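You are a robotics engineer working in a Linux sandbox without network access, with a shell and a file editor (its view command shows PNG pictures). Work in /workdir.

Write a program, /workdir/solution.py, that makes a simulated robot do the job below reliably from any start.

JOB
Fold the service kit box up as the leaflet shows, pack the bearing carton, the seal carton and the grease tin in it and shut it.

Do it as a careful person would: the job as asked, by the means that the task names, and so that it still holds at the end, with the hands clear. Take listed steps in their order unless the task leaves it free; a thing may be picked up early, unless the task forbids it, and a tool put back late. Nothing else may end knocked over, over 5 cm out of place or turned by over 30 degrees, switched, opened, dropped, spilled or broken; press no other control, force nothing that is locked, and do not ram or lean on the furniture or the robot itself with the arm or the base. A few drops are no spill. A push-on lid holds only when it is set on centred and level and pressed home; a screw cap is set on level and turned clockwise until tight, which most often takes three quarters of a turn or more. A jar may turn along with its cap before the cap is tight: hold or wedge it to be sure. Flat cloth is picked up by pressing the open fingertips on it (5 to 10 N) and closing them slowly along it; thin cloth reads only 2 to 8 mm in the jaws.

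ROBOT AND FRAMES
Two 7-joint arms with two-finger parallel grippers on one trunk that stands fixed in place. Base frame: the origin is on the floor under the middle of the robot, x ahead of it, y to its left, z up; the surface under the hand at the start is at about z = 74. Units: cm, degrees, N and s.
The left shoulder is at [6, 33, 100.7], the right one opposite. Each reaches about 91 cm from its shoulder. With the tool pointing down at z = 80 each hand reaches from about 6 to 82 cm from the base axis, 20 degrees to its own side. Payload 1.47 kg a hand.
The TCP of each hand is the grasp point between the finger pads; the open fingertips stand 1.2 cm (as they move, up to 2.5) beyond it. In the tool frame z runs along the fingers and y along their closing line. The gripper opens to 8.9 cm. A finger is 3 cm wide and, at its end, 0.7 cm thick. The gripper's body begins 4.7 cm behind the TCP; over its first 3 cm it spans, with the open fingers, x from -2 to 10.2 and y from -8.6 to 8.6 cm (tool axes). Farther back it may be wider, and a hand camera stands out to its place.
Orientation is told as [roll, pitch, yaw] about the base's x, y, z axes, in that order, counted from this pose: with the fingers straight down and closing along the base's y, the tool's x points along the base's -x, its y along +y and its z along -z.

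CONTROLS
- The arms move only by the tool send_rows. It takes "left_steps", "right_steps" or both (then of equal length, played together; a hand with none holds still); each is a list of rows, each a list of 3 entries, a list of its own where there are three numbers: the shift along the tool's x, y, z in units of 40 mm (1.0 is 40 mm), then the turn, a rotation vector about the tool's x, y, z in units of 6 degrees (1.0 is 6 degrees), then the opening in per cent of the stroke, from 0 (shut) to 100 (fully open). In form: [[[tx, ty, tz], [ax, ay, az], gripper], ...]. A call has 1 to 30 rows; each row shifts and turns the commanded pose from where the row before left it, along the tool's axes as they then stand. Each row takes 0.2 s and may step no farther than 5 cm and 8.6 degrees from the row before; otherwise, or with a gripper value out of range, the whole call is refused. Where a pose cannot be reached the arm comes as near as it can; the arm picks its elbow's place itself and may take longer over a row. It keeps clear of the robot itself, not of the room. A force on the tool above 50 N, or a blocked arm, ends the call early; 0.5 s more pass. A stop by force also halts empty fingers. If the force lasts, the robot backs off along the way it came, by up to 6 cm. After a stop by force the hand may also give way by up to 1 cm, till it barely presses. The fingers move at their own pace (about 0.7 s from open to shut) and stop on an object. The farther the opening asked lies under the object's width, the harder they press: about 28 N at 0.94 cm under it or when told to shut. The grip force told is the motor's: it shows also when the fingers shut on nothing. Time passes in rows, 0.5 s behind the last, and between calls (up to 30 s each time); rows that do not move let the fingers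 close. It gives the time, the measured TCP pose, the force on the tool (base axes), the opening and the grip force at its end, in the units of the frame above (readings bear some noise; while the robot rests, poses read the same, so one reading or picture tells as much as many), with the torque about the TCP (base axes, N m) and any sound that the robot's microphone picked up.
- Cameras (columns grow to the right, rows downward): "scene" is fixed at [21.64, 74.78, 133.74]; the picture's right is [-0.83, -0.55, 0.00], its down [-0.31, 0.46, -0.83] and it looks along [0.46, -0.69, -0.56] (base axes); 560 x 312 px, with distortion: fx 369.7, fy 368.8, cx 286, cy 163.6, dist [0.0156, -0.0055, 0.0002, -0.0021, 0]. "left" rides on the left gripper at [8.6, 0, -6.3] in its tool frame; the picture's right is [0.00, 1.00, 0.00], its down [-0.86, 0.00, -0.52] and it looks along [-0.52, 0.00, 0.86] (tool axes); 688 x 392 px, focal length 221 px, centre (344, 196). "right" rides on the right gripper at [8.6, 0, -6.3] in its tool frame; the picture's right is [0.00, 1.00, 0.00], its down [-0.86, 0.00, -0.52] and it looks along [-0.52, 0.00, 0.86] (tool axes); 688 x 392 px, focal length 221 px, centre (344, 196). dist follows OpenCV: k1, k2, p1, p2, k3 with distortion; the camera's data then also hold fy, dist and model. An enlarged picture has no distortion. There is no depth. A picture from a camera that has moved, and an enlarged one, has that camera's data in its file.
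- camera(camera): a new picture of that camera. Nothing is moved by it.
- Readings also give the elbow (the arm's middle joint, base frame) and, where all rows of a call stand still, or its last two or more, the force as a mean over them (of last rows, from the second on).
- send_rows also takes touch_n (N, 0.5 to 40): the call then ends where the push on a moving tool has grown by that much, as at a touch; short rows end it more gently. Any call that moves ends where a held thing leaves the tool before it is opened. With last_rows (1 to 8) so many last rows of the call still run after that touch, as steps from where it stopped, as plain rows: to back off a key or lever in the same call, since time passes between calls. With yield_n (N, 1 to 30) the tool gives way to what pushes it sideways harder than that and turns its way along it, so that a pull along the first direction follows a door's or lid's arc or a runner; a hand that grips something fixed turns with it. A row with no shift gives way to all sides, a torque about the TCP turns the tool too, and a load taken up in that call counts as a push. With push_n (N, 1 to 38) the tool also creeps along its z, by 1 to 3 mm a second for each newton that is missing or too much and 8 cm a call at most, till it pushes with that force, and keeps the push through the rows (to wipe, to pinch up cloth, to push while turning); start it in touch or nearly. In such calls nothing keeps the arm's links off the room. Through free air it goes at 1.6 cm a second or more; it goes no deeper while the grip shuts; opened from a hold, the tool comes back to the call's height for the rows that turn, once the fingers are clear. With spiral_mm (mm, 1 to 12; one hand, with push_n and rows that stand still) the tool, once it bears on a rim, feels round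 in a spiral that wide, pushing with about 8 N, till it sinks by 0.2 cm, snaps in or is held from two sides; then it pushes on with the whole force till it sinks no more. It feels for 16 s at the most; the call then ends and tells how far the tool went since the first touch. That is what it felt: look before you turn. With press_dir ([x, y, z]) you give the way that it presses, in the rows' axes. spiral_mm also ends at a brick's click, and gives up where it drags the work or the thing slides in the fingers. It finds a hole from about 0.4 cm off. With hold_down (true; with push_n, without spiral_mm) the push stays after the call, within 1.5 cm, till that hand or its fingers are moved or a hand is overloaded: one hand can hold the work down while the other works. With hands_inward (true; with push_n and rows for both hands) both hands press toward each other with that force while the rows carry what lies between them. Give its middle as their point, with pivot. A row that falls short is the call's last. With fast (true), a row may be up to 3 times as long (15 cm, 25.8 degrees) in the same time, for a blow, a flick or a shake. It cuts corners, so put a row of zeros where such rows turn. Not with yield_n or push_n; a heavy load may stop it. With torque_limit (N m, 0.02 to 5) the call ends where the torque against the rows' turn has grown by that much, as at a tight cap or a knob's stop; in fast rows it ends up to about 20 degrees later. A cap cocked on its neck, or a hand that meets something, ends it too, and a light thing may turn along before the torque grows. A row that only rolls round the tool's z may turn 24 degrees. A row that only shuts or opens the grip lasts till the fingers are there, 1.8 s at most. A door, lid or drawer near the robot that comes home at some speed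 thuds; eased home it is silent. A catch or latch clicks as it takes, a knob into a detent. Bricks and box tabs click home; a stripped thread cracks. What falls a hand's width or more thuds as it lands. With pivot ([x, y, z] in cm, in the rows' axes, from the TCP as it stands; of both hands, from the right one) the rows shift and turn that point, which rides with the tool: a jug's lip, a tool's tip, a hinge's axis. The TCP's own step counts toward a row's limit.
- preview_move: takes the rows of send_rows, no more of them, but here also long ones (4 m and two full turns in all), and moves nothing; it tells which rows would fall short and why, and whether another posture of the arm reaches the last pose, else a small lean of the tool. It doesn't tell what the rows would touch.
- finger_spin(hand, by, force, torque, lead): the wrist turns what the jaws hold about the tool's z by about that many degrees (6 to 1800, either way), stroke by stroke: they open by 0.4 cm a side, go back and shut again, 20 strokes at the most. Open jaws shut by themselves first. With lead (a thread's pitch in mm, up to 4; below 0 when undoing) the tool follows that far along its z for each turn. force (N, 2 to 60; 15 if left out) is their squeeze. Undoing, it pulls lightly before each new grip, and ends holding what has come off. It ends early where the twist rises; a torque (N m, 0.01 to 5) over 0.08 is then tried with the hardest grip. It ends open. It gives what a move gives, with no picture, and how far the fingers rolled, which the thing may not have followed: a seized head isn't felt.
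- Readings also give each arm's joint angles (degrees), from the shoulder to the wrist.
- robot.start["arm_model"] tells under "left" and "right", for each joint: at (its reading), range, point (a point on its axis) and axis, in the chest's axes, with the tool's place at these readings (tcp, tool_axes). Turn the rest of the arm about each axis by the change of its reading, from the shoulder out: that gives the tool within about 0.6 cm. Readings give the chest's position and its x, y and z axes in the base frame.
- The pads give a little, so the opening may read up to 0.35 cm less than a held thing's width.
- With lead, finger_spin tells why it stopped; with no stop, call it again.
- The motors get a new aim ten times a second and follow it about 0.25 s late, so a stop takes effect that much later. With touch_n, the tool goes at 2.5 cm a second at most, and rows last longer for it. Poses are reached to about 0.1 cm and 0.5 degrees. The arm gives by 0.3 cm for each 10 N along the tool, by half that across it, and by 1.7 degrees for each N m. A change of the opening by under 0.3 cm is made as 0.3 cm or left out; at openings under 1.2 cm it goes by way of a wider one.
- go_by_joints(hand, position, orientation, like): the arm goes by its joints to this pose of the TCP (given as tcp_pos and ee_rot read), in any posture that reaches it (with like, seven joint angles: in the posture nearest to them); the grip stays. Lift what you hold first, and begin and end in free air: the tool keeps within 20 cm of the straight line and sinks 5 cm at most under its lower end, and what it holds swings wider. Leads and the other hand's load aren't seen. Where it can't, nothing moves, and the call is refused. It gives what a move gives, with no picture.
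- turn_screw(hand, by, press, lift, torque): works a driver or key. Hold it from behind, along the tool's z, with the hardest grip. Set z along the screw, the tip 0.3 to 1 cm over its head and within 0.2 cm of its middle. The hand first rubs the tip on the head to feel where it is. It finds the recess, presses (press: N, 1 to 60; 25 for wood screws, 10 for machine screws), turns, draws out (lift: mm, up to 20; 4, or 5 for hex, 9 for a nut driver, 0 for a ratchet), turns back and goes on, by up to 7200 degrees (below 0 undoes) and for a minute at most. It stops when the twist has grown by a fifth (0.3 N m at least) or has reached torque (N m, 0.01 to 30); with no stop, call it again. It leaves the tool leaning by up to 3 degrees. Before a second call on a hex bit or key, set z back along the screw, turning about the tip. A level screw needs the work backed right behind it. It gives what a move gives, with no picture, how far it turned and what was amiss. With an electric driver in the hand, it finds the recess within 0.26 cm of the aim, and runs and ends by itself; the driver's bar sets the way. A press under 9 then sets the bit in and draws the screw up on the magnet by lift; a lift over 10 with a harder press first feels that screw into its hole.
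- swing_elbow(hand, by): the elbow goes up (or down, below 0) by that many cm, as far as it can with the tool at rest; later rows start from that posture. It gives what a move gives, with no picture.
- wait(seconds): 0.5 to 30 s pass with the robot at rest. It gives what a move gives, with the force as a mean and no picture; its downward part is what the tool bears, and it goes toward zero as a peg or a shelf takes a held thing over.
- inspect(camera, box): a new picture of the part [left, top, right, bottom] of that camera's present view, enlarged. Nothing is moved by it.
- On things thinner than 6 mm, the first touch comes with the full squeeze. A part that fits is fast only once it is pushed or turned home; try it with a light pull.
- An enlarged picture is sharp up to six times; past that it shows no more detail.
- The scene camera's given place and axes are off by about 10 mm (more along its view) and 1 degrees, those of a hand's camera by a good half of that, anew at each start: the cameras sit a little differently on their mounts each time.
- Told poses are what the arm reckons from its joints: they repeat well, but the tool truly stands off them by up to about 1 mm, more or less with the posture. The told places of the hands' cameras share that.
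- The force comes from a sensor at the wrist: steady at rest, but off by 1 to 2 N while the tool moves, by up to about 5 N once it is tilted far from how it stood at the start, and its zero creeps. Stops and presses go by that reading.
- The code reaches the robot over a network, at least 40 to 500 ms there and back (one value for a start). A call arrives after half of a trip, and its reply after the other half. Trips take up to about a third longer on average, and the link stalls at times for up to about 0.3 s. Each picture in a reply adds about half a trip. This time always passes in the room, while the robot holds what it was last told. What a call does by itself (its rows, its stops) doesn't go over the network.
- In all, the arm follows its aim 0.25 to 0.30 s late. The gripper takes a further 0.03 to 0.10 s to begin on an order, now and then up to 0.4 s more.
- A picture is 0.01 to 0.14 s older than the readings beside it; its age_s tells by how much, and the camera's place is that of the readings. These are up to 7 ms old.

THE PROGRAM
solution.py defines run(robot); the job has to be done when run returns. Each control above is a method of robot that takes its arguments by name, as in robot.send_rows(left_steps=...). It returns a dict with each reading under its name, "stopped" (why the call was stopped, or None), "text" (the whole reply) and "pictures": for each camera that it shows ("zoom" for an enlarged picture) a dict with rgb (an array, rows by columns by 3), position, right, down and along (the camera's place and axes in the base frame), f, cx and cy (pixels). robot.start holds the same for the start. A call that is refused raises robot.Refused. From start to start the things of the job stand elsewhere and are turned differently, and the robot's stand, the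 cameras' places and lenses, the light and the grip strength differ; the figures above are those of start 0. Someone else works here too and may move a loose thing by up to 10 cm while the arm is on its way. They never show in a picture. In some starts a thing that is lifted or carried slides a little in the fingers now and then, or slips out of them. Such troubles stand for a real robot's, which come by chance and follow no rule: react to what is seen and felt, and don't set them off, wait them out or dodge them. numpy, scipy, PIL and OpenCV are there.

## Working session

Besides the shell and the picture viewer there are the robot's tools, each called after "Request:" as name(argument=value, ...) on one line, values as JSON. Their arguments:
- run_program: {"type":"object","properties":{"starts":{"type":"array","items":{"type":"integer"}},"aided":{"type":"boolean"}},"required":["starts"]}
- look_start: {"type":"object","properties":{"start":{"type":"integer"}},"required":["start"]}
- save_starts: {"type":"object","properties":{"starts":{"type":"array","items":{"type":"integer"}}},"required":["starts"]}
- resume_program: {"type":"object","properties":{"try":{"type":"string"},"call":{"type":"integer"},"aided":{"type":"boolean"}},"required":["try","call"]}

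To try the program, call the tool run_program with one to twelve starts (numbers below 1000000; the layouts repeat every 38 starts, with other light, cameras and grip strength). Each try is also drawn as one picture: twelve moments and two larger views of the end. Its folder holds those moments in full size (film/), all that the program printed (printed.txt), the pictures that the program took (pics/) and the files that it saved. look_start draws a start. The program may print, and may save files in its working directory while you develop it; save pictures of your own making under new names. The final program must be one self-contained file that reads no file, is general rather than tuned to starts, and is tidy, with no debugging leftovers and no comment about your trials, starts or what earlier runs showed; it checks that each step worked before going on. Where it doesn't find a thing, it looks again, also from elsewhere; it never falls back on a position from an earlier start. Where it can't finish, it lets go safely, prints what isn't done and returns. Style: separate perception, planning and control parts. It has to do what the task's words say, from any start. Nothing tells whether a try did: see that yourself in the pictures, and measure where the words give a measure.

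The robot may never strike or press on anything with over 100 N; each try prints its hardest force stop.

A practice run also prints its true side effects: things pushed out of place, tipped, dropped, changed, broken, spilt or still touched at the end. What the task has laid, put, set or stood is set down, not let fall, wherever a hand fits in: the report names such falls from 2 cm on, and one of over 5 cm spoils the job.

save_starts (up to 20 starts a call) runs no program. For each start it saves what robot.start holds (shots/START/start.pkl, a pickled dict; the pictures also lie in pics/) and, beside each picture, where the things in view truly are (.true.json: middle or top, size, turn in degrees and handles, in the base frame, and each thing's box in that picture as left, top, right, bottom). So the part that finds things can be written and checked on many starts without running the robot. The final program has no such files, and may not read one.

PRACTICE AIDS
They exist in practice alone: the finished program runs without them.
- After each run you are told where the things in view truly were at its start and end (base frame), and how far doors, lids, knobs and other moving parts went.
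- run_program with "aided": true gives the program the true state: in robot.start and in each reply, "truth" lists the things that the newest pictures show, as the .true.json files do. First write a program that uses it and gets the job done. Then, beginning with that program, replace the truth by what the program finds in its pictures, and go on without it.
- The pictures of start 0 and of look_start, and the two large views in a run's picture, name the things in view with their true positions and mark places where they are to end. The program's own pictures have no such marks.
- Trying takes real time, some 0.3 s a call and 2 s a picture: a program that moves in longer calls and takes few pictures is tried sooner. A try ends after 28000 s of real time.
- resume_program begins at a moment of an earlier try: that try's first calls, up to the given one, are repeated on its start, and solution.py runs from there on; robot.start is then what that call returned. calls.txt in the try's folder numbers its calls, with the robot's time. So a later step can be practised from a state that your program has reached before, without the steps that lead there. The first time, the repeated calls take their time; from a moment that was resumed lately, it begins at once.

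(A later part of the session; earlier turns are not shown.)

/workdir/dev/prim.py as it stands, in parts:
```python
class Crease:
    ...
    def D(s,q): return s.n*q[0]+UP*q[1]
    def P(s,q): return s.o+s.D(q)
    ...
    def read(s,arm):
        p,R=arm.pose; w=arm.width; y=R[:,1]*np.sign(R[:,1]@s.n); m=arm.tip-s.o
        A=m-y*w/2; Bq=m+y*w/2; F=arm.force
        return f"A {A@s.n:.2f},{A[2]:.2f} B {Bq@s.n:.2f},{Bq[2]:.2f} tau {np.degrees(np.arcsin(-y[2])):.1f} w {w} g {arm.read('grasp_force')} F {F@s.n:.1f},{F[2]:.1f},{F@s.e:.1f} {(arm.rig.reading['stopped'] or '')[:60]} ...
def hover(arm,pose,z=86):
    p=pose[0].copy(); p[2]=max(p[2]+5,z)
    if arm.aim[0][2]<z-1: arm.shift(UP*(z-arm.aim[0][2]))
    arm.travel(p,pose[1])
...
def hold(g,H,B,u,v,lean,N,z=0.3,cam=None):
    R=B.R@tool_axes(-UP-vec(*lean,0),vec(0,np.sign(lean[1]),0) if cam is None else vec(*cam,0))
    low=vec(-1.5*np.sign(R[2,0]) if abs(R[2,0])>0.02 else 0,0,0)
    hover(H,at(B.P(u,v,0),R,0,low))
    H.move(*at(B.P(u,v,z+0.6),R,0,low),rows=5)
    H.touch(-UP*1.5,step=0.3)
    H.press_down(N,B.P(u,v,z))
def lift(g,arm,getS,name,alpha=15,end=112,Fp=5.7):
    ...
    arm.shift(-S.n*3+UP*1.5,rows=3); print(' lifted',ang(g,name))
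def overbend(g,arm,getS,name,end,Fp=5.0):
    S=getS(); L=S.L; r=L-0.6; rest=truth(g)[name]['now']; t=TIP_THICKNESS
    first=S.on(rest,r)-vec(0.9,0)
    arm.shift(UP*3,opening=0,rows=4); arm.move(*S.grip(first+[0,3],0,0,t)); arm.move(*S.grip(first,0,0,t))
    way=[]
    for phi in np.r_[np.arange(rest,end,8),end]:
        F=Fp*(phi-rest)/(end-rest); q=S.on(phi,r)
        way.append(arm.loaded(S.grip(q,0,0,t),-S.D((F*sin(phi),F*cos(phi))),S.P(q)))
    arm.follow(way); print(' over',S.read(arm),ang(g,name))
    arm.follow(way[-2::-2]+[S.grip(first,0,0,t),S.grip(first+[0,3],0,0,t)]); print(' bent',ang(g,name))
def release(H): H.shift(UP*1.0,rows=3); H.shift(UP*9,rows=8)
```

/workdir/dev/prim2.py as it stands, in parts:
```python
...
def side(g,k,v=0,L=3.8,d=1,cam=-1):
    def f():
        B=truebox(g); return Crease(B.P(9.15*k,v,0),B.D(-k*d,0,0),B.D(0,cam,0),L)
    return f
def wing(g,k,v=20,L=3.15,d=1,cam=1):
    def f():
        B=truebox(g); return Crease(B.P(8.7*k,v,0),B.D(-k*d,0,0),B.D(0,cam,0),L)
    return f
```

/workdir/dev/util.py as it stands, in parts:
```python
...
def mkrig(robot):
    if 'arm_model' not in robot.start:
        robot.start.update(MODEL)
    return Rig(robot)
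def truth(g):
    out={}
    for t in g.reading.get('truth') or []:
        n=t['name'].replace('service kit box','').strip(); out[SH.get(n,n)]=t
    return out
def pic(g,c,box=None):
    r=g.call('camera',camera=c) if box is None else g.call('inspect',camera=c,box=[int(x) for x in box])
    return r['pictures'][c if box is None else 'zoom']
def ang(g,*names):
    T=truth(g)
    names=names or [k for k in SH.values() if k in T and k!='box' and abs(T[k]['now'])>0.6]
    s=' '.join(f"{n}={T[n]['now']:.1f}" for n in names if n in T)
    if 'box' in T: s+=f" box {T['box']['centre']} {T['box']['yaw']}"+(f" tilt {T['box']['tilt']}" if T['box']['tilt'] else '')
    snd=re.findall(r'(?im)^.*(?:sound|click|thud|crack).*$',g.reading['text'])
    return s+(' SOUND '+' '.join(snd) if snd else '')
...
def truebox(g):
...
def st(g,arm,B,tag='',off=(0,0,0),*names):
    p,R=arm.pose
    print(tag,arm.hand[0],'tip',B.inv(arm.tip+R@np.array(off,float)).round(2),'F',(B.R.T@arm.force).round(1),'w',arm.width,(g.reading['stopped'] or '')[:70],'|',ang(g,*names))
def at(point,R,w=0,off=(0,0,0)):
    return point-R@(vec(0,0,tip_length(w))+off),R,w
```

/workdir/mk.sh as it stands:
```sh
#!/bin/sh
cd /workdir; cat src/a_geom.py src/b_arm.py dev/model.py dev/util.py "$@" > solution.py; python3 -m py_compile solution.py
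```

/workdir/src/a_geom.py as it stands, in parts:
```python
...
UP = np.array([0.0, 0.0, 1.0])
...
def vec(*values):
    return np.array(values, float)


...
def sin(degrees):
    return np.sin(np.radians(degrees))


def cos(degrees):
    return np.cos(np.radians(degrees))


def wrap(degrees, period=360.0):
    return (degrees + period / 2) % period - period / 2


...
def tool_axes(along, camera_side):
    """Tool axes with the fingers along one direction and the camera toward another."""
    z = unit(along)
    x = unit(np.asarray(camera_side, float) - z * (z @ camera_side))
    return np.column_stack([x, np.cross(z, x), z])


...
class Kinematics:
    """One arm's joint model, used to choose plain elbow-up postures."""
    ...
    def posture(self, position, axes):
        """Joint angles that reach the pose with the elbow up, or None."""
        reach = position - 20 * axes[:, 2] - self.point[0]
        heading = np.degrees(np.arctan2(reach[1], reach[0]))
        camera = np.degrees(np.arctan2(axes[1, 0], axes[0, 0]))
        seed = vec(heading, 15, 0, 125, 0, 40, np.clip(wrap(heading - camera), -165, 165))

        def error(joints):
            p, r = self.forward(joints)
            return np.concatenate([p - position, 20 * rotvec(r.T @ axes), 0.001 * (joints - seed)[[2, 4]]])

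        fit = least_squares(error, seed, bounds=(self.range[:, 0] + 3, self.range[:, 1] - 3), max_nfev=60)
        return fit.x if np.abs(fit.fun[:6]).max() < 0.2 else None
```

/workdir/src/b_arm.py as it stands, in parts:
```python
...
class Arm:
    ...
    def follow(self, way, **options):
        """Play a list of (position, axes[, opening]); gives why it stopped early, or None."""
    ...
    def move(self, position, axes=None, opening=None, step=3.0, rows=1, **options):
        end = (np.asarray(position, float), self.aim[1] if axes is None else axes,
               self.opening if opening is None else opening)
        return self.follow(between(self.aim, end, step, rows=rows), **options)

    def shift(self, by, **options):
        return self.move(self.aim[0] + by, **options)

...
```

```bash
cd /workdir && cat > dev/f2.py <<'EOF'
def run(robot):
    g=mkrig(robot); F,K=g.arms['right'],g.arms['left']
    pic(g,'scene')
    hold(g,F,truebox(g),-3,16,(0,-0.4),30); st(g,F,truebox(g),'hold')
    lift(g,K,wing(g,1,21),'RW',alpha=15,end=90,Fp=5)
    for a in (120,140,155,168,176): overbend(g,K,wing(g,1,21),'RW',a)
EOF
./mk.sh dev/prim.py dev/prim2.py dev/f2.py; tail -2 runs/033_start33/calls.txt
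```

```text
130 234.4 s send_rows
131 236.6 s send_rows
```

Request:
resume_program(try="033_start33", call=131, aided=true)

```text
start 33: the program ran to its end; ended at 306 s after 39 calls; force stops 0; side effects: kit box lid is still touched; picture: runs/034_start33/film.png
truly, at the start (base frame, cm): service kit box middle [53.2, -4.5, 74.1], turned -7.0 degrees; bearing carton middle [48.8, -34.0, 74.8], turned 114.0 degrees; service kit box inside top [53.3, -4.3, 74.3], turned -7.0 degrees; seal carton middle [58.8, -47.4, 74.8], turned 176.0 degrees; grease tin middle [73.7, 26.6, 74.9], turned 94.0 degrees; service kit box left back ear middle [43.5, 6.8, 74.1], turned to 0.0 degrees (shut 90.0, open 0.0); service kit box left lid wing middle [45.5, 16.5, 74.1], turned to 0.0 degrees (shut 90.0, open 0.0); service kit box left side middle [42.3, -3.1, 74.1], turned to 0.0 degrees (shut 90.0, open 0.0); service kit box back wall middle [54.4, 5.6, 74.1], turned to -0.0 degrees (shut 90.0, open 0.0); service kit box lid middle [55.6, 15.0, 74.1], turned to 0.0 degrees (shut 90.0, open 0.0); service kit box left front ear middle [41.1, -13.2, 74.1], turned to 0.0 degrees (shut 90.0, open 0.0); service kit box inner wall middle [51.5, -18.9, 74.1], turned to 0.0 degrees (shut 90.0, open 0.0); service kit box wall top middle [51.8, -16.7, 74.1], turned to 0.0 degrees (shut 90.0, open 0.0); service kit box front wall middle [52.1, -14.5, 74.1], turned to -0.0 degrees (shut 90.0, open 0.0); service kit box lid flap middle [56.6, 24.1, 74.1], turned to 0.0 degrees (shut 90.0, open 0.0); service kit box right lid wing middle [65.7, 14.1, 74.1], turned to 0.0 degrees (shut 90.0, open 0.0)
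truly, at the end (base frame, cm): service kit box middle [51.0, -5.3, 74.2], turned -9.0 degrees; bearing carton middle [48.8, -34.0, 74.8], turned 114.0 degrees; service kit box inside top [51.1, -5.1, 74.3], turned -9.0 degrees; seal carton middle [58.8, -47.4, 74.8], turned 176.0 degrees; grease tin middle [73.7, 26.6, 74.9], turned 94.0 degrees; service kit box lid middle [54.0, 14.1, 74.1], turned to 0.4 degrees (shut 90.0, open 0.0); service kit box right lid wing middle [62.6, 13.1, 75.6], turned to 93.9 degrees (shut 90.0, open 0.0); service kit box back wall middle [52.6, 4.7, 74.2], turned to -0.5 degrees (shut 90.0, open 0.0); service kit box left lid wing middle [44.1, 15.9, 74.3], turned to 7.8 degrees (shut 90.0, open 0.0); service kit box left back ear middle [41.7, 6.3, 74.8], turned to 1.4 degrees (shut 90.0, open 0.0); service kit box lid flap middle [55.4, 23.2, 74.1], turned to 0.1 degrees (shut 90.0, open 0.0); service kit box right back ear middle [63.1, 3.0, 75.3], turned to 0.2 degrees (shut 90.0, open 0.0); service kit box left side middle [40.2, -3.6, 74.7], turned to 17.2 degrees (shut 90.0, open 0.0); service kit box right side middle [61.6, -6.9, 75.3], turned to 35.9 degrees (shut 90.0, open 0.0); service kit box front wall middle [49.5, -15.2, 74.2], turned to 1.0 degrees (shut 90.0, open 0.0); service kit box left front ear middle [38.7, -13.6, 74.7], turned to 0.2 degrees (shut 90.0, open 0.0)
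truly, parts that move: service kit box left back ear turns from 90 (shut) to 0 (open) degrees: 0 at the start, 0 to 1.6 on the way, 1.4 at the end; service kit box left lid wing turns from 90 (shut) to 0 (open) degrees: 0 at the start, -0.1 to 35.5 on the way, 7.8 at the end; service kit box left side turns from 90 (shut) to 0 (open) degrees: 0 at the start, 0 to 37.1 on the way, 17.2 at the end; service kit box back wall turns from 90 (shut) to 0 (open) degrees: -0 at the start, -2.6 to 12.7 on the way, -0.5 at the end; service kit box lid turns from 90 (shut) to 0 (open) degrees: 0 at the start, 0 to 4.9 on the way, 0.4 at the end; service kit box left front ear turns from 90 (shut) to 0 (open) degrees: 0 at the start, 0 to 0.2 on the way, 0.2 at the end; service kit box inner wall turns from 90 (shut) to 0 (open) degrees: 0 at the start, 0 to 0 on the way, -0 at the end; service kit box wall top turns from 90 (shut) to 0 (open) degrees: 0 at the start, 0 to 0 on the way, -0 at the end
hold r tip [-3.06 17.34  0.8 ] F [-0.4 -1.2 31.1] w 0.0  | LS=17.2 RS=35.9 LBE=1.4 FW=1.0 LW=7.7 RW=21.7 box [51.0, -5.3, 74.2] -9.0
 lift A -0.82,2.24 B 4.12,3.55 tau -14.9 w 5.11 g 2.4 F -4.9,-2.9,-0.1  RW=71.7 box [51.0, -5.3, 74.2] -9.0
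 lift A -0.15,2.42 B 4.79,3.74 tau -15.0 w 5.11 g 3.2 F -5.8,-1.6,0.1  RW=87.7 box [51.0, -5.3, 74.2] -9.0
 lifted RW=43.0 box [51.0, -5.3, 74.2] -9.0
 over A 0.56,2.55 B 0.56,2.55 tau 0.3 w 0.0 g 21.4 F -3.8,3.4,0.6  RW=116.4 box [51.0, -5.3, 74.2] -9.0
 bent RW=57.8 box [51.0, -5.3, 74.2] -9.0
 over A 1.34,1.91 B 1.34,1.91 tau -0.3 w 0.0 g 21.8 F -1.3,4.9,-0.4  RW=138.7 box [51.0, -5.3, 74.2] -9.0
 bent RW=70.9 box [51.0, -5.3, 74.2] -9.0
 over A 1.79,1.28 B 1.79,1.28 tau -0.1 w 0.0 g 21.7 F -1.3,4.8,-0.1  RW=156.0 box [51.0, -5.3, 74.2] -9.0
 bent RW=79.8 box [51.0, -5.3, 74.2] -9.0
 over A 1.90,0.74 B 1.90,0.74 tau -0.0 w 0.0 g 20.3 F -1.3,4.6,-0.1  RW=169.2 box [51.0, -5.3, 74.2] -9.0
 bent RW=88.8 box [51.0, -5.3, 74.2] -9.0
 over A 1.92,0.63 B 1.92,0.63 tau 0.2 w 0.0 g 21.2 F -1.2,7.2,0.6  RW=172.0 box [51.0, -5.3, 74.2] -9.0
 bent RW=93.9 box [51.0, -5.3, 74.2] -9.0
```

```bash
cd /workdir && sed -i "s/print(' over',S.read(arm),ang(g,name))/print(' over',S.read(arm),ang(g,name,*more))/; s/print(' bent',ang(g,name))/print(' bent',ang(g,name,*more))/; s/def overbend(g,arm,getS,name,end,Fp=5.0):/def overbend(g,arm,getS,name,end,Fp=5.0,more=()):/" dev/prim.py && cat > dev/f3.py <<'EOF'
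def run(robot):
    g=mkrig(robot); F,K=g.arms['right'],g.arms['left']
    pic(g,'scene')
    hold(g,K,truebox(g),3,3.5,(0,0.4),30); st(g,K,truebox(g),'hold')
    lift(g,F,side(g,-1,-2),'LS',alpha=15,end=90,Fp=5)
    for a,f in ((125,5),(140,8),(152,11),(163,15),(172,20)): overbend(g,F,side(g,-1,-2),'LS',a,f,('LFE','LBE','FW','BW'))
EOF
./mk.sh dev/prim.py dev/prim2.py dev/f3.py
```

```text
(no output)
```

Request:
resume_program(try="033_start33", call=131, aided=true)

```text
start 33: the program crashed; ended at 237 s after 2 calls; force stops 0; side effects: none; picture: runs/035_start33/film.png
truly, at the start (base frame, cm): service kit box middle [53.2, -4.5, 74.1], turned -7.0 degrees; bearing carton middle [48.8, -34.0, 74.8], turned 114.0 degrees; service kit box inside top [53.3, -4.3, 74.3], turned -7.0 degrees; seal carton middle [58.8, -47.4, 74.8], turned 176.0 degrees; grease tin middle [73.7, 26.6, 74.9], turned 94.0 degrees; service kit box left back ear middle [43.5, 6.8, 74.1], turned to 0.0 degrees (shut 90.0, open 0.0); service kit box left lid wing middle [45.5, 16.5, 74.1], turned to 0.0 degrees (shut 90.0, open 0.0); service kit box left side middle [42.3, -3.1, 74.1], turned to 0.0 degrees (shut 90.0, open 0.0); service kit box back wall middle [54.4, 5.6, 74.1], turned to -0.0 degrees (shut 90.0, open 0.0); service kit box lid middle [55.6, 15.0, 74.1], turned to 0.0 degrees (shut 90.0, open 0.0); service kit box left front ear middle [41.1, -13.2, 74.1], turned to 0.0 degrees (shut 90.0, open 0.0); service kit box inner wall middle [51.5, -18.9, 74.1], turned to 0.0 degrees (shut 90.0, open 0.0); service kit box wall top middle [51.8, -16.7, 74.1], turned to 0.0 degrees (shut 90.0, open 0.0); service kit box front wall middle [52.1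, -14.5, 74.1], turned to -0.0 degrees (shut 90.0, open 0.0); service kit box lid flap middle [56.6, 24.1, 74.1], turned to 0.0 degrees (shut 90.0, open 0.0); service kit box right lid wing middle [65.7, 14.1, 74.1], turned to 0.0 degrees (shut 90.0, open 0.0)
truly, at the end (base frame, cm): service kit box middle [51.0, -5.3, 74.2], turned -9.0 degrees; bearing carton middle [48.8, -34.0, 74.8], turned 114.0 degrees; service kit box inside top [51.0, -5.1, 74.3], turned -9.0 degrees; seal carton middle [58.8, -47.4, 74.8], turned 176.0 degrees; grease tin middle [73.7, 26.6, 74.9], turned 94.0 degrees; service kit box left lid wing middle [44.0, 15.9, 74.3], turned to 7.7 degrees (shut 90.0, open 0.0); service kit box left back ear middle [41.7, 6.2, 74.8], turned to 1.4 degrees (shut 90.0, open 0.0); service kit box lid middle [54.0, 14.1, 74.1], turned to 0.6 degrees (shut 90.0, open 0.0); service kit box lid flap middle [55.4, 23.1, 74.2], turned to 0.0 degrees (shut 90.0, open 0.0); service kit box back wall middle [52.5, 4.7, 74.2], turned to -0.8 degrees (shut 90.0, open 0.0); service kit box right lid wing middle [63.9, 12.9, 74.7], turned to 21.7 degrees (shut 90.0, open 0.0); service kit box left side middle [40.2, -3.6, 74.7], turned to 17.2 degrees (shut 90.0, open 0.0); service kit box right back ear middle [63.1, 3.0, 75.3], turned to 0.2 degrees (shut 90.0, open 0.0); service kit box right side middle [61.6, -6.9, 75.3], turned to 35.9 degrees (shut 90.0, open 0.0); service kit box left front ear middle [38.6, -13.7, 74.7], turned to 0.2 degrees (shut 90.0, open 0.0); service kit box front wall middle [49.5, -15.3, 74.2], turned to 1.0 degrees (shut 90.0, open 0.0)
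truly, parts that move: service kit box left back ear turns from 90 (shut) to 0 (open) degrees: 0 at the start, 0 to 1.4 on the way, 1.4 at the end; service kit box left lid wing turns from 90 (shut) to 0 (open) degrees: 0 at the start, 0 to 7.7 on the way, 7.7 at the end; service kit box left side turns from 90 (shut) to 0 (open) degrees: 0 at the start, 0 to 17.2 on the way, 17.2 at the end; service kit box back wall turns from 90 (shut) to 0 (open) degrees: -0 at the start, -0.8 to -0 on the way, -0.8 at the end; service kit box lid turns from 90 (shut) to 0 (open) degrees: 0 at the start, 0 to 0.6 on the way, 0.6 at the end; service kit box left front ear turns from 90 (shut) to 0 (open) degrees: 0 at the start, 0 to 0.2 on the way, 0.2 at the end; service kit box inner wall turns from 90 (shut) to 0 (open) degrees: 0 at the start, 0 to 0 on the way, 0 at the end; service kit box wall top turns from 90 (shut) to 0 (open) degrees: 0 at the start, 0 to 0 on the way, 0 at the end
Traceback (most recent call last):
  File "solution.py", line 410, in run
    hold(g,K,truebox(g),3,3.5,(0,0.4),30); st(g,K,truebox(g),'hold')
    ~~~~^^^^^^^^^^^^^^^^^^^^^^^^^^^^^^^^^
  File "solution.py", line 337, in hold
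    hover(H,at(B.P(u,v,0),R,0,low))
    ~~~~~^^^^^^^^^^^^^^^^^^^^^^^^^^
  File "solution.py", line 308, in hover
    arm.travel(p,pose[1])
    ~~~~~~~~~~^^^^^^^^^^^
  File "solution.py", line 217, in travel
    reply = self.rig.call("go_by_joints", hand=self.hand, position=position.tolist(),
  File "solution.py", line 135, in call
    reply = getattr(self.robot, control)(**arguments)
Refused: it found no way there; nothing moved
```

```bash
cd /workdir && cat >> dev/prim2.py <<'EOF'
def park(arm,y=30):
    if arm.aim[0][2]<90: arm.shift(UP*(90-arm.aim[0][2]))
    arm.move(vec(48,-5+arm.side*y,94))
EOF
sed -i "s/^    pic(g,'scene')$/    park(F); pic(g,'scene')/" dev/f3.py; ./mk.sh dev/prim.py dev/prim2.py dev/f3.py
```

```text
(no output)
```

Request:
resume_program(try="033_start33", call=131, aided=true)

```text
start 33: the program ran to its end; ended at 306 s after 40 calls; force stops 0; side effects: kit box is still touched; picture: runs/036_start33/film.png
truly, at the start (base frame, cm): service kit box middle [53.2, -4.5, 74.1], turned -7.0 degrees; bearing carton middle [48.8, -34.0, 74.8], turned 114.0 degrees; service kit box inside top [53.3, -4.3, 74.3], turned -7.0 degrees; seal carton middle [58.8, -47.4, 74.8], turned 176.0 degrees; grease tin middle [73.7, 26.6, 74.9], turned 94.0 degrees; service kit box left back ear middle [43.5, 6.8, 74.1], turned to 0.0 degrees (shut 90.0, open 0.0); service kit box left lid wing middle [45.5, 16.5, 74.1], turned to 0.0 degrees (shut 90.0, open 0.0); service kit box left side middle [42.3, -3.1, 74.1], turned to 0.0 degrees (shut 90.0, open 0.0); service kit box back wall middle [54.4, 5.6, 74.1], turned to -0.0 degrees (shut 90.0, open 0.0); service kit box lid middle [55.6, 15.0, 74.1], turned to 0.0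 degrees (shut 90.0, open 0.0); service kit box left front ear middle [41.1, -13.2, 74.1], turned to 0.0 degrees (shut 90.0, open 0.0); service kit box inner wall middle [51.5, -18.9, 74.1], turned to 0.0 degrees (shut 90.0, open 0.0); service kit box wall top middle [51.8, -16.7, 74.1], turned to 0.0 degrees (shut 90.0, open 0.0); service kit box front wall middle [52.1, -14.5, 74.1], turned to -0.0 degrees (shut 90.0, open 0.0); service kit box lid flap middle [56.6, 24.1, 74.1], turned to 0.0 degrees (shut 90.0, open 0.0); service kit box right lid wing middle [65.7, 14.1, 74.1], turned to 0.0 degrees (shut 90.0, open 0.0)
truly, at the end (base frame, cm): service kit box middle [51.1, -5.3, 74.1], turned -9.0 degrees; bearing carton middle [48.8, -34.0, 74.8], turned 114.0 degrees; service kit box inside top [51.1, -5.2, 74.3], turned -9.0 degrees; seal carton middle [58.8, -47.4, 74.8], turned 176.0 degrees; grease tin middle [73.7, 26.6, 74.9], turned 94.0 degrees; service kit box left side middle [42.0, -3.9, 76.1], turned to 88.7 degrees (shut 90.0, open 0.0); service kit box back wall middle [52.6, 4.6, 74.1], turned to 0.0 degrees (shut 90.0, open 0.0); service kit box right side middle [61.7, -6.9, 75.3], turned to 35.9 degrees (shut 90.0, open 0.0); service kit box left front ear middle [39.1, -13.3, 76.0], turned to -38.6 degrees (shut 90.0, open 0.0); service kit box right back ear middle [63.1, 2.9, 75.3], turned to 0.2 degrees (shut 90.0, open 0.0); service kit box left back ear middle [42.1, 5.7, 76.0], turned to -38.6 degrees (shut 90.0, open 0.0); service kit box front wall middle [49.6, -15.3, 74.2], turned to 0.4 degrees (shut 90.0, open 0.0); service kit box right front ear middle [60.1, -17.0, 75.3], turned to 0.7 degrees (shut 90.0, open 0.0); service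 kit box wall top middle [49.2, -17.5, 74.2], turned to -0.0 degrees (shut 90.0, open 0.0); service kit box lid middle [54.1, 14.1, 74.2], turned to -0.0 degrees (shut 90.0, open 0.0); service kit box inner wall middle [48.9, -19.7, 74.2], turned to -0.0 degrees (shut 90.0, open 0.0)
truly, parts that move: service kit box left back ear turns from 90 (shut) to 0 (open) degrees: 0 at the start, -78.9 to 1.4 on the way, -38.6 at the end; service kit box left lid wing turns from 90 (shut) to 0 (open) degrees: 0 at the start, 0 to 7.7 on the way, 7.7 at the end; service kit box left side turns from 90 (shut) to 0 (open) degrees: 0 at the start, 0 to 161.4 on the way, 88.7 at the end; service kit box back wall turns from 90 (shut) to 0 (open) degrees: -0 at the start, -0.8 to -0 on the way, 0 at the end; service kit box lid turns from 90 (shut) to 0 (open) degrees: 0 at the start, 0 to 0.6 on the way, -0 at the end; service kit box left front ear turns from 90 (shut) to 0 (open) degrees: 0 at the start, -78.9 to 0.2 on the way, -38.6 at the end; service kit box inner wall turns from 90 (shut) to 0 (open) degrees: 0 at the start, 0 to 0 on the way, -0 at the end; service kit box wall top turns from 90 (shut) to 0 (open) degrees: 0 at the start, 0 to 0 on the way, -0 at the end
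hold l tip [3.05 2.19 0.85] F [-0.5  0.1 30. ] w 0.0  | LS=17.2 RS=35.9 RFE=0.7 LBE=1.4 FW=1.0 RW=21.7 box [51.0, -5.3, 74.1] -9.0
 lift A -1.22,2.85 B 3.68,4.19 tau -15.3 w 5.08 g 1.7 F -3.3,-3.0,-0.2  LS=68.7 box [51.0, -5.3, 74.1] -9.0
 lift A -0.05,3.14 B 4.88,4.47 tau -15.1 w 5.11 g 2.0 F -4.3,-0.4,1.0  LS=89.8 box [51.1, -5.3, 74.1] -9.0
 lifted LS=43.7 box [51.1, -5.3, 74.1] -9.0
 over A 1.16,2.88 B 1.16,2.88 tau 0.1 w 0.0 g 20.6 F -3.1,2.1,-0.4  LS=124.2 LFE=-0.0 LBE=1.4 FW=0.8 BW=0.0 box [51.1, -5.3, 74.1] -9.0
 bent LS=48.4 LFE=-0.0 LBE=1.4 FW=0.8 BW=0.0 box [51.1, -5.3, 74.1] -9.0
 over A 1.79,2.36 B 1.79,2.36 tau 0.0 w 0.0 g 20.6 F -6.0,6.3,0.0  LS=137.3 LFE=-4.7 LBE=-4.7 FW=0.4 BW=0.0 box [51.1, -5.3, 74.1] -9.0
 bent LS=55.2 LFE=-0.9 LBE=-0.9 FW=0.4 BW=0.0 box [51.1, -5.3, 74.1] -9.0
 over A 2.18,2.02 B 2.18,2.02 tau 0.0 w 0.0 g 21.0 F -9.0,14.8,2.1  LS=144.5 LFE=-20.5 LBE=-20.4 FW=0.4 BW=0.0 box [51.1, -5.3, 74.1] -9.0
 bent LS=60.7 LFE=-9.1 LBE=-9.1 FW=0.4 BW=0.0 box [51.1, -5.3, 74.1] -9.0
 over A 2.42,1.70 B 2.42,1.70 tau 0.1 w 0.0 g 21.3 F -9.4,25.2,4.1  LS=151.0 LFE=-40.5 LBE=-40.4 FW=0.4 BW=0.0 box [51.1, -5.3, 74.1] -9.0
 bent LS=79.4 LFE=-32.1 LBE=-32.1 FW=0.4 BW=0.0 box [51.1, -5.3, 74.1] -9.0
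 over A 2.66,1.21 B 2.66,1.21 tau -0.1 w 0.0 g 20.5 F -7.7,30.0,3.7  LS=161.4 LFE=-78.9 LBE=-78.9 FW=0.4 BW=0.0 box [51.1, -5.3, 74.1] -9.0
 bent LS=88.7 LFE=-38.6 LBE=-38.6 FW=0.4 BW=0.0 box [51.1, -5.3, 74.1] -9.0
```

```bash
cd /workdir && cat >> dev/prim2.py <<'EOF'
def ear(g,arm,k,e,name,end,z=2.3):
    B=truebox(g); rest=truth(g)[name]['now']; R=tool_axes(-UP,B.D(0,e,0)); H=vec(9.15*k,7.82*e,z)
    def pose(beta,gap=0.0,up=0.0):
        d=vec(-k*sin(beta),e*cos(beta),0); m=vec(k*cos(beta),e*sin(beta),0)
        c=H+2.7*d+m*(0.15+gap+0.3*abs(m[0])+1.5*abs(m[1]))
        face=c[0]+0.3*k
        w=max(k*(H[0]-face)+0.15+np.interp(beta,[95,125],[1.5,0.05])+gap,0.3) if beta>90 else 4.05+gap
        return at(B.P(face+k*w/2,c[1],z+up),R,w)
    hover(arm,pose(rest,1.0)); arm.move(*pose(rest,1.0,3),rows=4); arm.move(*pose(rest,1.0),rows=4)
    way=[pose(b) for b in np.r_[np.arange(rest,end,8),end]]
    n=len(way)
    for part in (way[:n//2],way[n//2:]):
        arm.follow(part); st(g,arm,B,' ear',(0,0,0),name,'LS' if k<0 else 'RS')
    arm.follow([pose(b) for b in np.arange(end,95,-10)]+[pose(95,0,x) for x in (1,2,3,4)]); print(' eared',ang(g,name,'LS','RS'))
EOF
cat > dev/f4.py <<'EOF'
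def run(robot):
    g=mkrig(robot); F,K=g.arms['right'],g.arms['left']
    pic(g,'scene')
    hold(g,F,truebox(g),0,-4.0,(0,-0.4),30); st(g,F,truebox(g),'hold')
    for k,n,m in ((-1,'LS',('LFE',)),(1,'RS',('RFE',))):
        lift(g,K,side(g,k,2.5,cam=1),n,alpha=15,end=90,Fp=5)
        overbend(g,K,side(g,k,2.5,cam=1),n,172,20,m)
    pic(g,'left')
    ear(g,K,1,1,'RBE',165); pic(g,'left'); ear(g,K,-1,1,'LBE',175); pic(g,'left')
EOF
./mk.sh dev/prim.py dev/prim2.py dev/f4.py
```

```text
(no output)
```

Request:
resume_program(try="033_start33", call=131, aided=true)

```text
start 33: the program crashed; ended at 271 s after 20 calls; force stops 0; side effects: kit box is still touched; picture: runs/037_start33/film.png
truly, at the start (base frame, cm): service kit box middle [53.2, -4.5, 74.1], turned -7.0 degrees; bearing carton middle [48.8, -34.0, 74.8], turned 114.0 degrees; service kit box inside top [53.3, -4.3, 74.3], turned -7.0 degrees; seal carton middle [58.8, -47.4, 74.8], turned 176.0 degrees; grease tin middle [73.7, 26.6, 74.9], turned 94.0 degrees; service kit box left back ear middle [43.5, 6.8, 74.1], turned to 0.0 degrees (shut 90.0, open 0.0); service kit box left lid wing middle [45.5, 16.5, 74.1], turned to 0.0 degrees (shut 90.0, open 0.0); service kit box left side middle [42.3, -3.1, 74.1], turned to 0.0 degrees (shut 90.0, open 0.0); service kit box back wall middle [54.4, 5.6, 74.1], turned to -0.0 degrees (shut 90.0, open 0.0); service kit box lid middle [55.6, 15.0, 74.1], turned to 0.0 degrees (shut 90.0, open 0.0); service kit box left front ear middle [41.1, -13.2, 74.1], turned to 0.0 degrees (shut 90.0, open 0.0); service kit box inner wall middle [51.5, -18.9, 74.1], turned to 0.0 degrees (shut 90.0, open 0.0); service kit box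 wall top middle [51.8, -16.7, 74.1], turned to 0.0 degrees (shut 90.0, open 0.0); service kit box front wall middle [52.1, -14.5, 74.1], turned to -0.0 degrees (shut 90.0, open 0.0); service kit box lid flap middle [56.6, 24.1, 74.1], turned to 0.0 degrees (shut 90.0, open 0.0); service kit box right lid wing middle [65.7, 14.1, 74.1], turned to 0.0 degrees (shut 90.0, open 0.0)
truly, at the end (base frame, cm): service kit box middle [51.1, -5.3, 74.1], turned -9.0 degrees; bearing carton middle [48.8, -34.0, 74.8], turned 114.0 degrees; service kit box inside top [51.1, -5.1, 74.3], turned -9.0 degrees; seal carton middle [58.8, -47.4, 74.8], turned 176.0 degrees; grease tin middle [73.7, 26.6, 74.9], turned 94.0 degrees; service kit box front wall middle [49.5, -15.3, 74.2], turned to 0.4 degrees (shut 90.0, open 0.0); service kit box wall top middle [49.2, -17.5, 74.2], turned to -0.0 degrees (shut 90.0, open 0.0); service kit box left side middle [41.8, -3.9, 76.1], turned to 83.3 degrees (shut 90.0, open 0.0); service kit box inner wall middle [48.8, -19.6, 74.2], turned to -0.0 degrees (shut 90.0, open 0.0); service kit box right side middle [61.6, -6.9, 75.3], turned to 35.9 degrees (shut 90.0, open 0.0); service kit box left back ear middle [41.9, 5.8, 75.9], turned to -37.9 degrees (shut 90.0, open 0.0); service kit box left front ear middle [38.9, -13.2, 75.9], turned to -37.9 degrees (shut 90.0, open 0.0); service kit box right front ear middle [60.0, -17.0, 75.3], turned to 0.7 degrees (shut 90.0, open 0.0); service kit box back wall middle [52.6, 4.7, 74.2], turned to 0.0 degrees (shut 90.0, open 0.0); service kit box right back ear middle [63.1, 3.0, 75.3], turned to 0.2 degrees (shut 90.0, open 0.0); service kit box left lid wing middle [44.1, 15.9, 74.3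], turned to 7.7 degrees (shut 90.0, open 0.0)
truly, parts that move: service kit box left back ear turns from 90 (shut) to 0 (open) degrees: 0 at the start, -78.1 to 1.4 on the way, -37.9 at the end; service kit box left lid wing turns from 90 (shut) to 0 (open) degrees: 0 at the start, 0 to 7.7 on the way, 7.7 at the end; service kit box left side turns from 90 (shut) to 0 (open) degrees: 0 at the start, 0 to 161.2 on the way, 83.3 at the end; service kit box back wall turns from 90 (shut) to 0 (open) degrees: -0 at the start, -0.8 to -0 on the way, 0 at the end; service kit box lid turns from 90 (shut) to 0 (open) degrees: 0 at the start, 0 to 0.6 on the way, 0.6 at the end; service kit box left front ear turns from 90 (shut) to 0 (open) degrees: 0 at the start, -78.1 to 0.2 on the way, -37.9 at the end; service kit box inner wall turns from 90 (shut) to 0 (open) degrees: 0 at the start, 0 to 0 on the way, -0 at the end; service kit box wall top turns from 90 (shut) to 0 (open) degrees: 0 at the start, 0 to 0 on the way, -0 at the end
hold r tip [ 0.01 -2.61  0.82] F [ 1.1  0.3 29.8] w 0.0  | LS=17.2 RS=35.9 RFE=0.7 LBE=1.4 FW=1.0 box [51.0, -5.3, 74.1] -9.0
 lift A -1.30,2.79 B 3.60,4.12 tau -15.2 w 5.08 g 2.2 F -4.2,-1.5,0.6  LS=68.9 box [51.0, -5.3, 74.1] -9.0
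 lift A -0.19,3.05 B 4.74,4.37 tau -15.0 w 5.11 g 2.4 F -5.1,-0.6,-0.1  LS=89.3 box [51.0, -5.3, 74.1] -9.0
 lifted LS=43.5 box [51.0, -5.3, 74.1] -9.0
 over A 2.51,1.23 B 2.51,1.23 tau 0.0 w 0.0 g 20.9 F -9.9,29.8,3.5  LS=161.2 LFE=-78.1 box [51.0, -5.3, 74.1] -9.0
 bent LS=83.3 LFE=-37.9 box [51.1, -5.3, 74.1] -9.0
Traceback (most recent call last):
  File "solution.py", line 429, in run
    lift(g,K,side(g,k,2.5,cam=1),n,alpha=15,end=90,Fp=5)
    ~~~~^^^^^^^^^^^^^^^^^^^^^^^^^^^^^^^^^^^^^^^^^^^^^^^^
  File "solution.py", line 343, in lift
    hover(arm,S.grip((-L-0.6,0),-alpha,w,-w/2)); pic(g,arm.hand); S=getS(); rest=truth(g)[name]['now']
    ~~~~~^^^^^^^^^^^^^^^^^^^^^^^^^^^^^^^^^^^^^^
  File "solution.py", line 308, in hover
    arm.travel(p,pose[1])
    ~~~~~~~~~~^^^^^^^^^^^
  File "solution.py", line 215, in travel
    raise Trouble(f"the {self.hand} hand cannot reach {np.round(position, 1)}")
<run_path>.Trouble: the left hand cannot reach [63.  -4.6 86. ]
```

```bash
cd /workdir && cat > /tmp/t.py <<'EOF'
exec(open('/workdir/src/a_geom.py').read())
import pickle
s=pickle.load(open('/workdir/shots/33/start.pkl','rb'))
K=Kinematics(s['arm_model']['left'],np.array(s['chest position']),s['chest axes'])
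print(K.point[0],K.point[1],K.range.T)
for z in (76,86):
  for name,al in (('vert',(0,0)),('out15',(-.27,0)),('out30',(-.58,0)),('own22',(0,-.4)),('own55',(0,-1.43)),('in30',(.58,0))):
    row=[]
    for y in (-20,-15,-10,-5,0,5,10,15,20,30):
        lo,hi=40,90
        for _ in range(6):
            x=(lo+hi)/2
            if K.posture(vec(x,y,z),tool_axes(vec(*al,-1),vec(0,1,0))) is None: hi=x
            else: lo=x
        row.append(round(lo))
    print(z,name,row)
for i in range(38):
    s=pickle.load(open(f'/workdir/shots/{i}/start.pkl','rb')); print(np.round(s['chest position'],0),end=' ') if i%6==0 else None
EOF
python3 /tmp/t.py
```

```text
[  6.0066  33.0088 100.7   ] [  6.0066  33.0088 100.7   ] [[-175. -116. -175.   -3. -175.  -95. -175.]
 [ 175.  118.  175.  181.  175.  178.  175.]]
76 vert [40, 40, 40, 40, 40, 40, 40, 40, 62, 63]
76 out15 [40, 40, 40, 40, 40, 40, 40, 40, 40, 57]
76 out30 [40, 40, 40, 40, 40, 40, 40, 40, 40, 40]
76 own22 [40, 40, 40, 40, 40, 60, 62, 63, 63, 63]
76 own55 [54, 56, 59, 60, 61, 62, 63, 63, 62, 60]
76 in30 [53, 56, 57, 59, 59, 60, 60, 60, 75, 77]
86 vert [40, 40, 40, 40, 40, 40, 40, 40, 60, 63]
86 out15 [40, 40, 40, 40, 40, 40, 40, 40, 41, 56]
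86 out30 [40, 40, 40, 40, 40, 40, 40, 40, 40, 43]
86 own22 [40, 40, 40, 40, 40, 60, 61, 63, 63, 63]
86 own55 [54, 57, 60, 61, 62, 63, 63, 63, 63, 61]
86 in30 [49, 51, 52, 52, 51, 49, 46, 40, 40, 76]
[  0.   0. 101.] [ -0.  -0. 101.] [  0.   0. 101.] [ -0.  -0. 101.] [  0.   0. 101.] [  0.  -0. 101.] [ -0.   0. 101.] 
```

```bash
cd /workdir && cat > /tmp/t.py <<'EOF'
src=open('/workdir/src/a_geom.py').read().replace("        return fit.x if np.abs","        print(seed.round(),fit.x.round(),fit.fun.round(2),fit.nfev,fit.status)\n        return fit.x if np.abs")
exec(src)
import pickle
s=pickle.load(open('/workdir/shots/33/start.pkl','rb'))
K=Kinematics(s['arm_model']['left'],np.array(s['chest position']),s['chest axes'])
print(np.round(K.point,1),np.round(K.axis,2),K.at)
for p in ((52,-5,76),(45,0,76),(65,30,76),(70,30,76)):
    K.posture(vec(*p),tool_axes(vec(0,0,-1),vec(0,1,0)))
EOF
python3 /tmp/t.py
```

```text
[[  6.   33.  100.7]
 [  6.   33.  100.7]
 [ -0.2  39.  128.7]
 [  3.8  36.  130.2]
 [ 31.7  14.8 130.7]
 [ 31.7  14.8 130.7]
 [ 37.8  10.1 121. ]] [[ 0.    0.   -1.  ]
 [ 0.7   0.72  0.  ]
 [ 0.21 -0.21 -0.96]
 [ 0.61  0.79 -0.04]
 [-0.77  0.6   0.21]
 [ 0.61  0.79 -0.  ]
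 [-0.    0.    1.  ]] [  44.07  -17.2    -7.09  119.02   -2.09   77.98 -142.44]
[ -40.   15.    0.  125.    0.   40. -130.] [ -15.   79.   81.  102.  -90.   78. -172.] [-1.89 -0.16 -0.3   3.02  0.37  3.96  0.08 -0.09] 27 2
[ -40.   15.    0.  125.    0.   40. -130.] [ -26.   83.   86.  117.  -90.   84. -172.] [-1.13 -0.32 -0.13  1.65 -0.17  2.48  0.09 -0.09] 27 2
[ -3.  15.   0. 125.   0.  40. -93.] [  13.   89.  -84.   27.  -95.  -87. -103.] [-0.61  0.03 -0.    0.76  0.04 -0.   -0.08 -0.1 ] 60 0
[ -3.  15.   0. 125.   0.  40. -93.] [  13.   89.  -87.   27.  -91.  -81. -104.] [-2.51  0.12 -0.03  3.21  0.15 -0.   -0.09 -0.09] 60 0
```

```bash
cd /workdir && python3 - <<'EOF'
s=open('src/a_geom.py').read()
s=s.replace("        seed = vec(heading, 15, 0, 125, 0, 40, np.clip(wrap(heading - camera), -165, 165))",
"        mirror = np.sign(self.axis[0][2])\n        seed = vec(mirror * heading, 15, 0, 125, 0, 40, mirror * np.clip(wrap(heading - camera), -165, 165))")
open('src/a_geom.py','w').write(s)
EOF
cat > /tmp/t.py <<'EOF'
exec(open('/workdir/src/a_geom.py').read())
import pickle
s=pickle.load(open('/workdir/shots/33/start.pkl','rb'))
K=Kinematics(s['arm_model']['left'],np.array(s['chest position']),s['chest axes'])
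for z in (76,86):
  for name,al in (('vert',(0,0)),('out15',(-.27,0)),('out30',(-.58,0)),('own22',(0,-.4)),('own55',(0,-1.43)),('in30',(.58,0))):
    row=[]
    for y in (-20,-15,-10,-5,0,5,10,15,20,30):
        lo,hi=40,95
        for _ in range(6):
            x=(lo+hi)/2
            if K.posture(vec(x,y,z),tool_axes(vec(*al,-1),vec(0,1,0))) is None: hi=x
            else: lo=x
        row.append(round(lo))
    print(z,name,row)
EOF
python3 /tmp/t.py
```

```text
76 vert [55, 61, 65, 68, 71, 73, 74, 76, 77, 79]
76 out15 [49, 54, 58, 61, 64, 67, 68, 69, 71, 72]
76 out30 [43, 48, 51, 55, 57, 60, 61, 63, 64, 65]
76 own22 [63, 67, 70, 73, 74, 76, 77, 78, 79, 78]
76 own55 [68, 71, 74, 75, 76, 77, 78, 78, 77, 75]
76 in30 [68, 72, 76, 79, 81, 84, 86, 87, 88, 89]
86 vert [55, 60, 63, 67, 70, 72, 74, 75, 77, 78]
86 out15 [48, 53, 57, 60, 63, 65, 68, 68, 70, 71]
86 out30 [42, 47, 50, 54, 56, 59, 61, 62, 63, 64]
86 own22 [63, 67, 70, 72, 74, 75, 77, 78, 78, 78]
86 own55 [70, 73, 74, 76, 77, 78, 79, 79, 78, 76]
86 in30 [68, 72, 76, 80, 82, 84, 86, 87, 89, 90]
```

```bash
cd /workdir && cat > dev/f4.py <<'EOF'
def run(robot):
    g=mkrig(robot); F,K=g.arms['right'],g.arms['left']
    park(F); pic(g,'scene')
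    hold(g,K,truebox(g),0,4.0,(0,0.4),30); st(g,K,truebox(g),'hold')
    for k,n,m in ((-1,'LS',('LFE',)),(1,'RS',('RFE',))):
        lift(g,F,side(g,k,-2.5),n,alpha=15,end=90,Fp=5)
        overbend(g,F,side(g,k,-2.5),n,172,20,m)
    pic(g,'right')
    ear(g,F,1,-1,'RFE',165); pic(g,'right'); ear(g,F,-1,-1,'LFE',175); pic(g,'right')
    park(F); release(K); park(K); pic(g,'scene')
    hold(g,F,truebox(g),0,-3.0,(0,-0.4),20); st(g,F,truebox(g),'hold')
    ear(g,K,1,1,'RBE',160); pic(g,'left'); ear(g,K,-1,1,'LBE',170); pic(g,'left')
    park(K); release(F); park(F)
EOF
./mk.sh dev/prim.py dev/prim2.py dev/f4.py
```

```text
(no output)
```

Request:
resume_program(try="033_start33", call=131, aided=true)

```text
start 33: the program crashed; ended at 361 s after 69 calls; force stops 0; side effects: kit box is still touched; picture: runs/038_start33/film.png
truly, at the start (base frame, cm): service kit box middle [53.2, -4.5, 74.1], turned -7.0 degrees; bearing carton middle [48.8, -34.0, 74.8], turned 114.0 degrees; service kit box inside top [53.3, -4.3, 74.3], turned -7.0 degrees; seal carton middle [58.8, -47.4, 74.8], turned 176.0 degrees; grease tin middle [73.7, 26.6, 74.9], turned 94.0 degrees; service kit box left back ear middle [43.5, 6.8, 74.1], turned to 0.0 degrees (shut 90.0, open 0.0); service kit box left lid wing middle [45.5, 16.5, 74.1], turned to 0.0 degrees (shut 90.0, open 0.0); service kit box left side middle [42.3, -3.1, 74.1], turned to 0.0 degrees (shut 90.0, open 0.0); service kit box back wall middle [54.4, 5.6, 74.1], turned to -0.0 degrees (shut 90.0, open 0.0); service kit box lid middle [55.6, 15.0, 74.1], turned to 0.0 degrees (shut 90.0, open 0.0); service kit box left front ear middle [41.1, -13.2, 74.1], turned to 0.0 degrees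 (shut 90.0, open 0.0); service kit box inner wall middle [51.5, -18.9, 74.1], turned to 0.0 degrees (shut 90.0, open 0.0); service kit box wall top middle [51.8, -16.7, 74.1], turned to 0.0 degrees (shut 90.0, open 0.0); service kit box front wall middle [52.1, -14.5, 74.1], turned to -0.0 degrees (shut 90.0, open 0.0); service kit box lid flap middle [56.6, 24.1, 74.1], turned to 0.0 degrees (shut 90.0, open 0.0); service kit box right lid wing middle [65.7, 14.1, 74.1], turned to 0.0 degrees (shut 90.0, open 0.0)
truly, at the end (base frame, cm): service kit box middle [50.4, -4.9, 74.1], turned -9.0 degrees; bearing carton middle [48.8, -34.0, 74.8], turned 114.0 degrees; service kit box inside top [50.5, -4.7, 74.3], turned -9.0 degrees; seal carton middle [58.8, -47.4, 74.8], turned 176.0 degrees; grease tin middle [73.7, 26.6, 74.9], turned 94.0 degrees; service kit box right back ear middle [58.9, 1.9, 76.4], turned to 85.3 degrees (shut 90.0, open 0.0); service kit box front wall middle [48.9, -14.9, 74.2], turned to 0.2 degrees (shut 90.0, open 0.0); service kit box left front ear middle [42.3, -11.6, 76.3], turned to 90.1 degrees (shut 90.0, open 0.0); service kit box right front ear middle [56.3, -13.8, 76.4], turned to 88.6 degrees (shut 90.0, open 0.0); service kit box left side middle [41.2, -3.5, 76.1], turned to 83.0 degrees (shut 90.0, open 0.0); service kit box right side middle [59.8, -6.3, 76.0], turned to 80.1 degrees (shut 90.0, open 0.0); service kit box wall top middle [48.6, -17.1, 74.2], turned to -0.0 degrees (shut 90.0, open 0.0); service kit box back wall middle [52.0, 5.1, 74.2], turned to 0.0 degrees (shut 90.0, open 0.0); service kit box inner wall middle [48.2, -19.2, 74.2], turned to -0.0 degrees (shut 90.0, open 0.0); service kit box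 right lid wing middle [63.4, 13.2, 74.7], turned to 21.6 degrees (shut 90.0, open 0.0); service kit box lid middle [53.4, 14.5, 74.2], turned to -0.0 degrees (shut 90.0, open 0.0)
truly, parts that move: service kit box left back ear turns from 90 (shut) to 0 (open) degrees: 0 at the start, -78 to 1.4 on the way, -37.8 at the end; service kit box left lid wing turns from 90 (shut) to 0 (open) degrees: 0 at the start, 0 to 7.8 on the way, 7.8 at the end; service kit box left side turns from 90 (shut) to 0 (open) degrees: 0 at the start, 0 to 161.2 on the way, 83 at the end; service kit box back wall turns from 90 (shut) to 0 (open) degrees: -0 at the start, -0.8 to -0 on the way, 0 at the end; service kit box lid turns from 90 (shut) to 0 (open) degrees: 0 at the start, 0 to 0.6 on the way, -0 at the end; service kit box left front ear turns from 90 (shut) to 0 (open) degrees: 0 at the start, -78.1 to 172 on the way, 90.1 at the end; service kit box inner wall turns from 90 (shut) to 0 (open) degrees: 0 at the start, 0 to 0 on the way, -0 at the end; service kit box wall top turns from 90 (shut) to 0 (open) degrees: 0 at the start, 0 to 0 on the way, -0 at the end
RS=35.9 RFE=0.7 LBE=1.4 FW=1.0 box [51.0, -5.3, 74.1] -9.0
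 lift A -1.21,2.82 B 3.69,4.16 tau -15.3 w 5.08 g 2.0 F -3.1,-3.0,0.4  LS=68.7 box [51.0, -5.3, 74.1] -9.0
 lift A -0.11,3.17 B 4.82,4.51 tau -15.2 w 5.11 g 2.3 F -4.4,-2.2,-1.0  LS=89.2 box [51.1, -5.3, 74.1] -9.0
 lifted LS=43.6 box [51.1, -5.3, 74.1] -9.0
 over A 2.60,1.23 B 2.60,1.23 tau -0.2 w 0.0 g 19.9 F -7.4,29.9,4.0  LS=161.2 LFE=-78.1 box [51.1, -5.3, 74.1] -9.0
 bent LS=80.8 LFE=-37.8 box [51.1, -5.3, 74.1] -9.0
 lift A -0.13,3.00 B 4.77,4.33 tau -15.1 w 5.08 g 2.9 F -6.0,-2.6,-0.3  RS=88.5 box [51.1, -5.3, 74.1] -9.0
 lift A -0.03,3.01 B 4.88,4.32 tau -15.0 w 5.08 g 2.1 F -5.8,-1.5,-0.3  RS=90.4 box [51.1, -5.3, 74.1] -9.0
 lifted RS=45.2 box [51.1, -5.3, 74.1] -9.0
 over A 2.11,1.62 B 2.11,1.62 tau 0.5 w 0.0 g 20.2 F -3.4,33.8,2.3  RS=150.0 RFE=-36.6 box [51.1, -5.3, 74.1] -9.0
 bent RS=80.2 RFE=-35.2 box [51.1, -5.3, 74.1] -9.0
 ear r tip [  9.92 -10.62   2.33] F [ 1.3  0.1 -0.2] w 4.09  | RFE=60.1 RS=88.8 box [51.1, -5.3, 74.1] -9.0
 ear r tip [ 8.66 -5.37  2.33] F [ 0.6  0.7 -0.2] w 1.47  | RFE=163.7 RS=88.1 box [51.1, -5.3, 74.1] -9.0
 eared RFE=88.7 LS=80.8 RS=80.4 box [51.1, -5.3, 74.1] -9.0
 ear r tip [ -9.65 -10.44   2.31] F [-0.3 -0.   0.6] w 3.99  | LFE=66.7 LS=90.4 box [51.1, -5.3, 74.1] -9.0
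 ear r tip [-8.85 -5.34  2.33] F [ 1.  -3.9  0.4] w 0.84  | LFE=172.0 LS=90.9 box [51.1, -5.3, 74.1] -9.0
 eared LFE=90.1 LS=83.0 RS=80.4 box [51.1, -5.3, 74.1] -9.0
hold r tip [-0.03 -1.61  0.85] F [-0.2  1.1 19.2] w 0.0  | LS=83.0 RS=80.4 LFE=90.1 RFE=88.6 LBE=-37.9 RBE=-35.6 box [50.4, -4.9, 74.1] -9.0
 ear l tip [ 9.91 10.6   2.33] F [ 1.   0.3 -0.5] w 3.99  | RBE=59.7 RS=88.9 box [50.4, -4.9, 74.1] -9.0
 ear l tip [8.45 5.66 2.38] F [ 0.9 -0.3  0. ] w 1.5  | RBE=161.1 RS=90.6 box [50.4, -4.9, 74.1] -9.0
 eared RBE=85.4 LS=83.0 RS=80.1 box [50.4, -4.9, 74.1] -9.0
Traceback (most recent call last):
  File "solution.py", line 436, in run
    ear(g,K,1,1,'RBE',160); pic(g,'left'); ear(g,K,-1,1,'LBE',170); pic(g,'left')
                                           ~~~^^^^^^^^^^^^^^^^^^^^
  File "solution.py", line 412, in ear
    B=truebox(g); rest=truth(g)[name]['now']; R=tool_axes(-UP,B.D(0,e,0)); H=vec(9.15*k,7.82*e,z)
                       ~~~~~~~~^^^^^^
KeyError: 'LBE'
```

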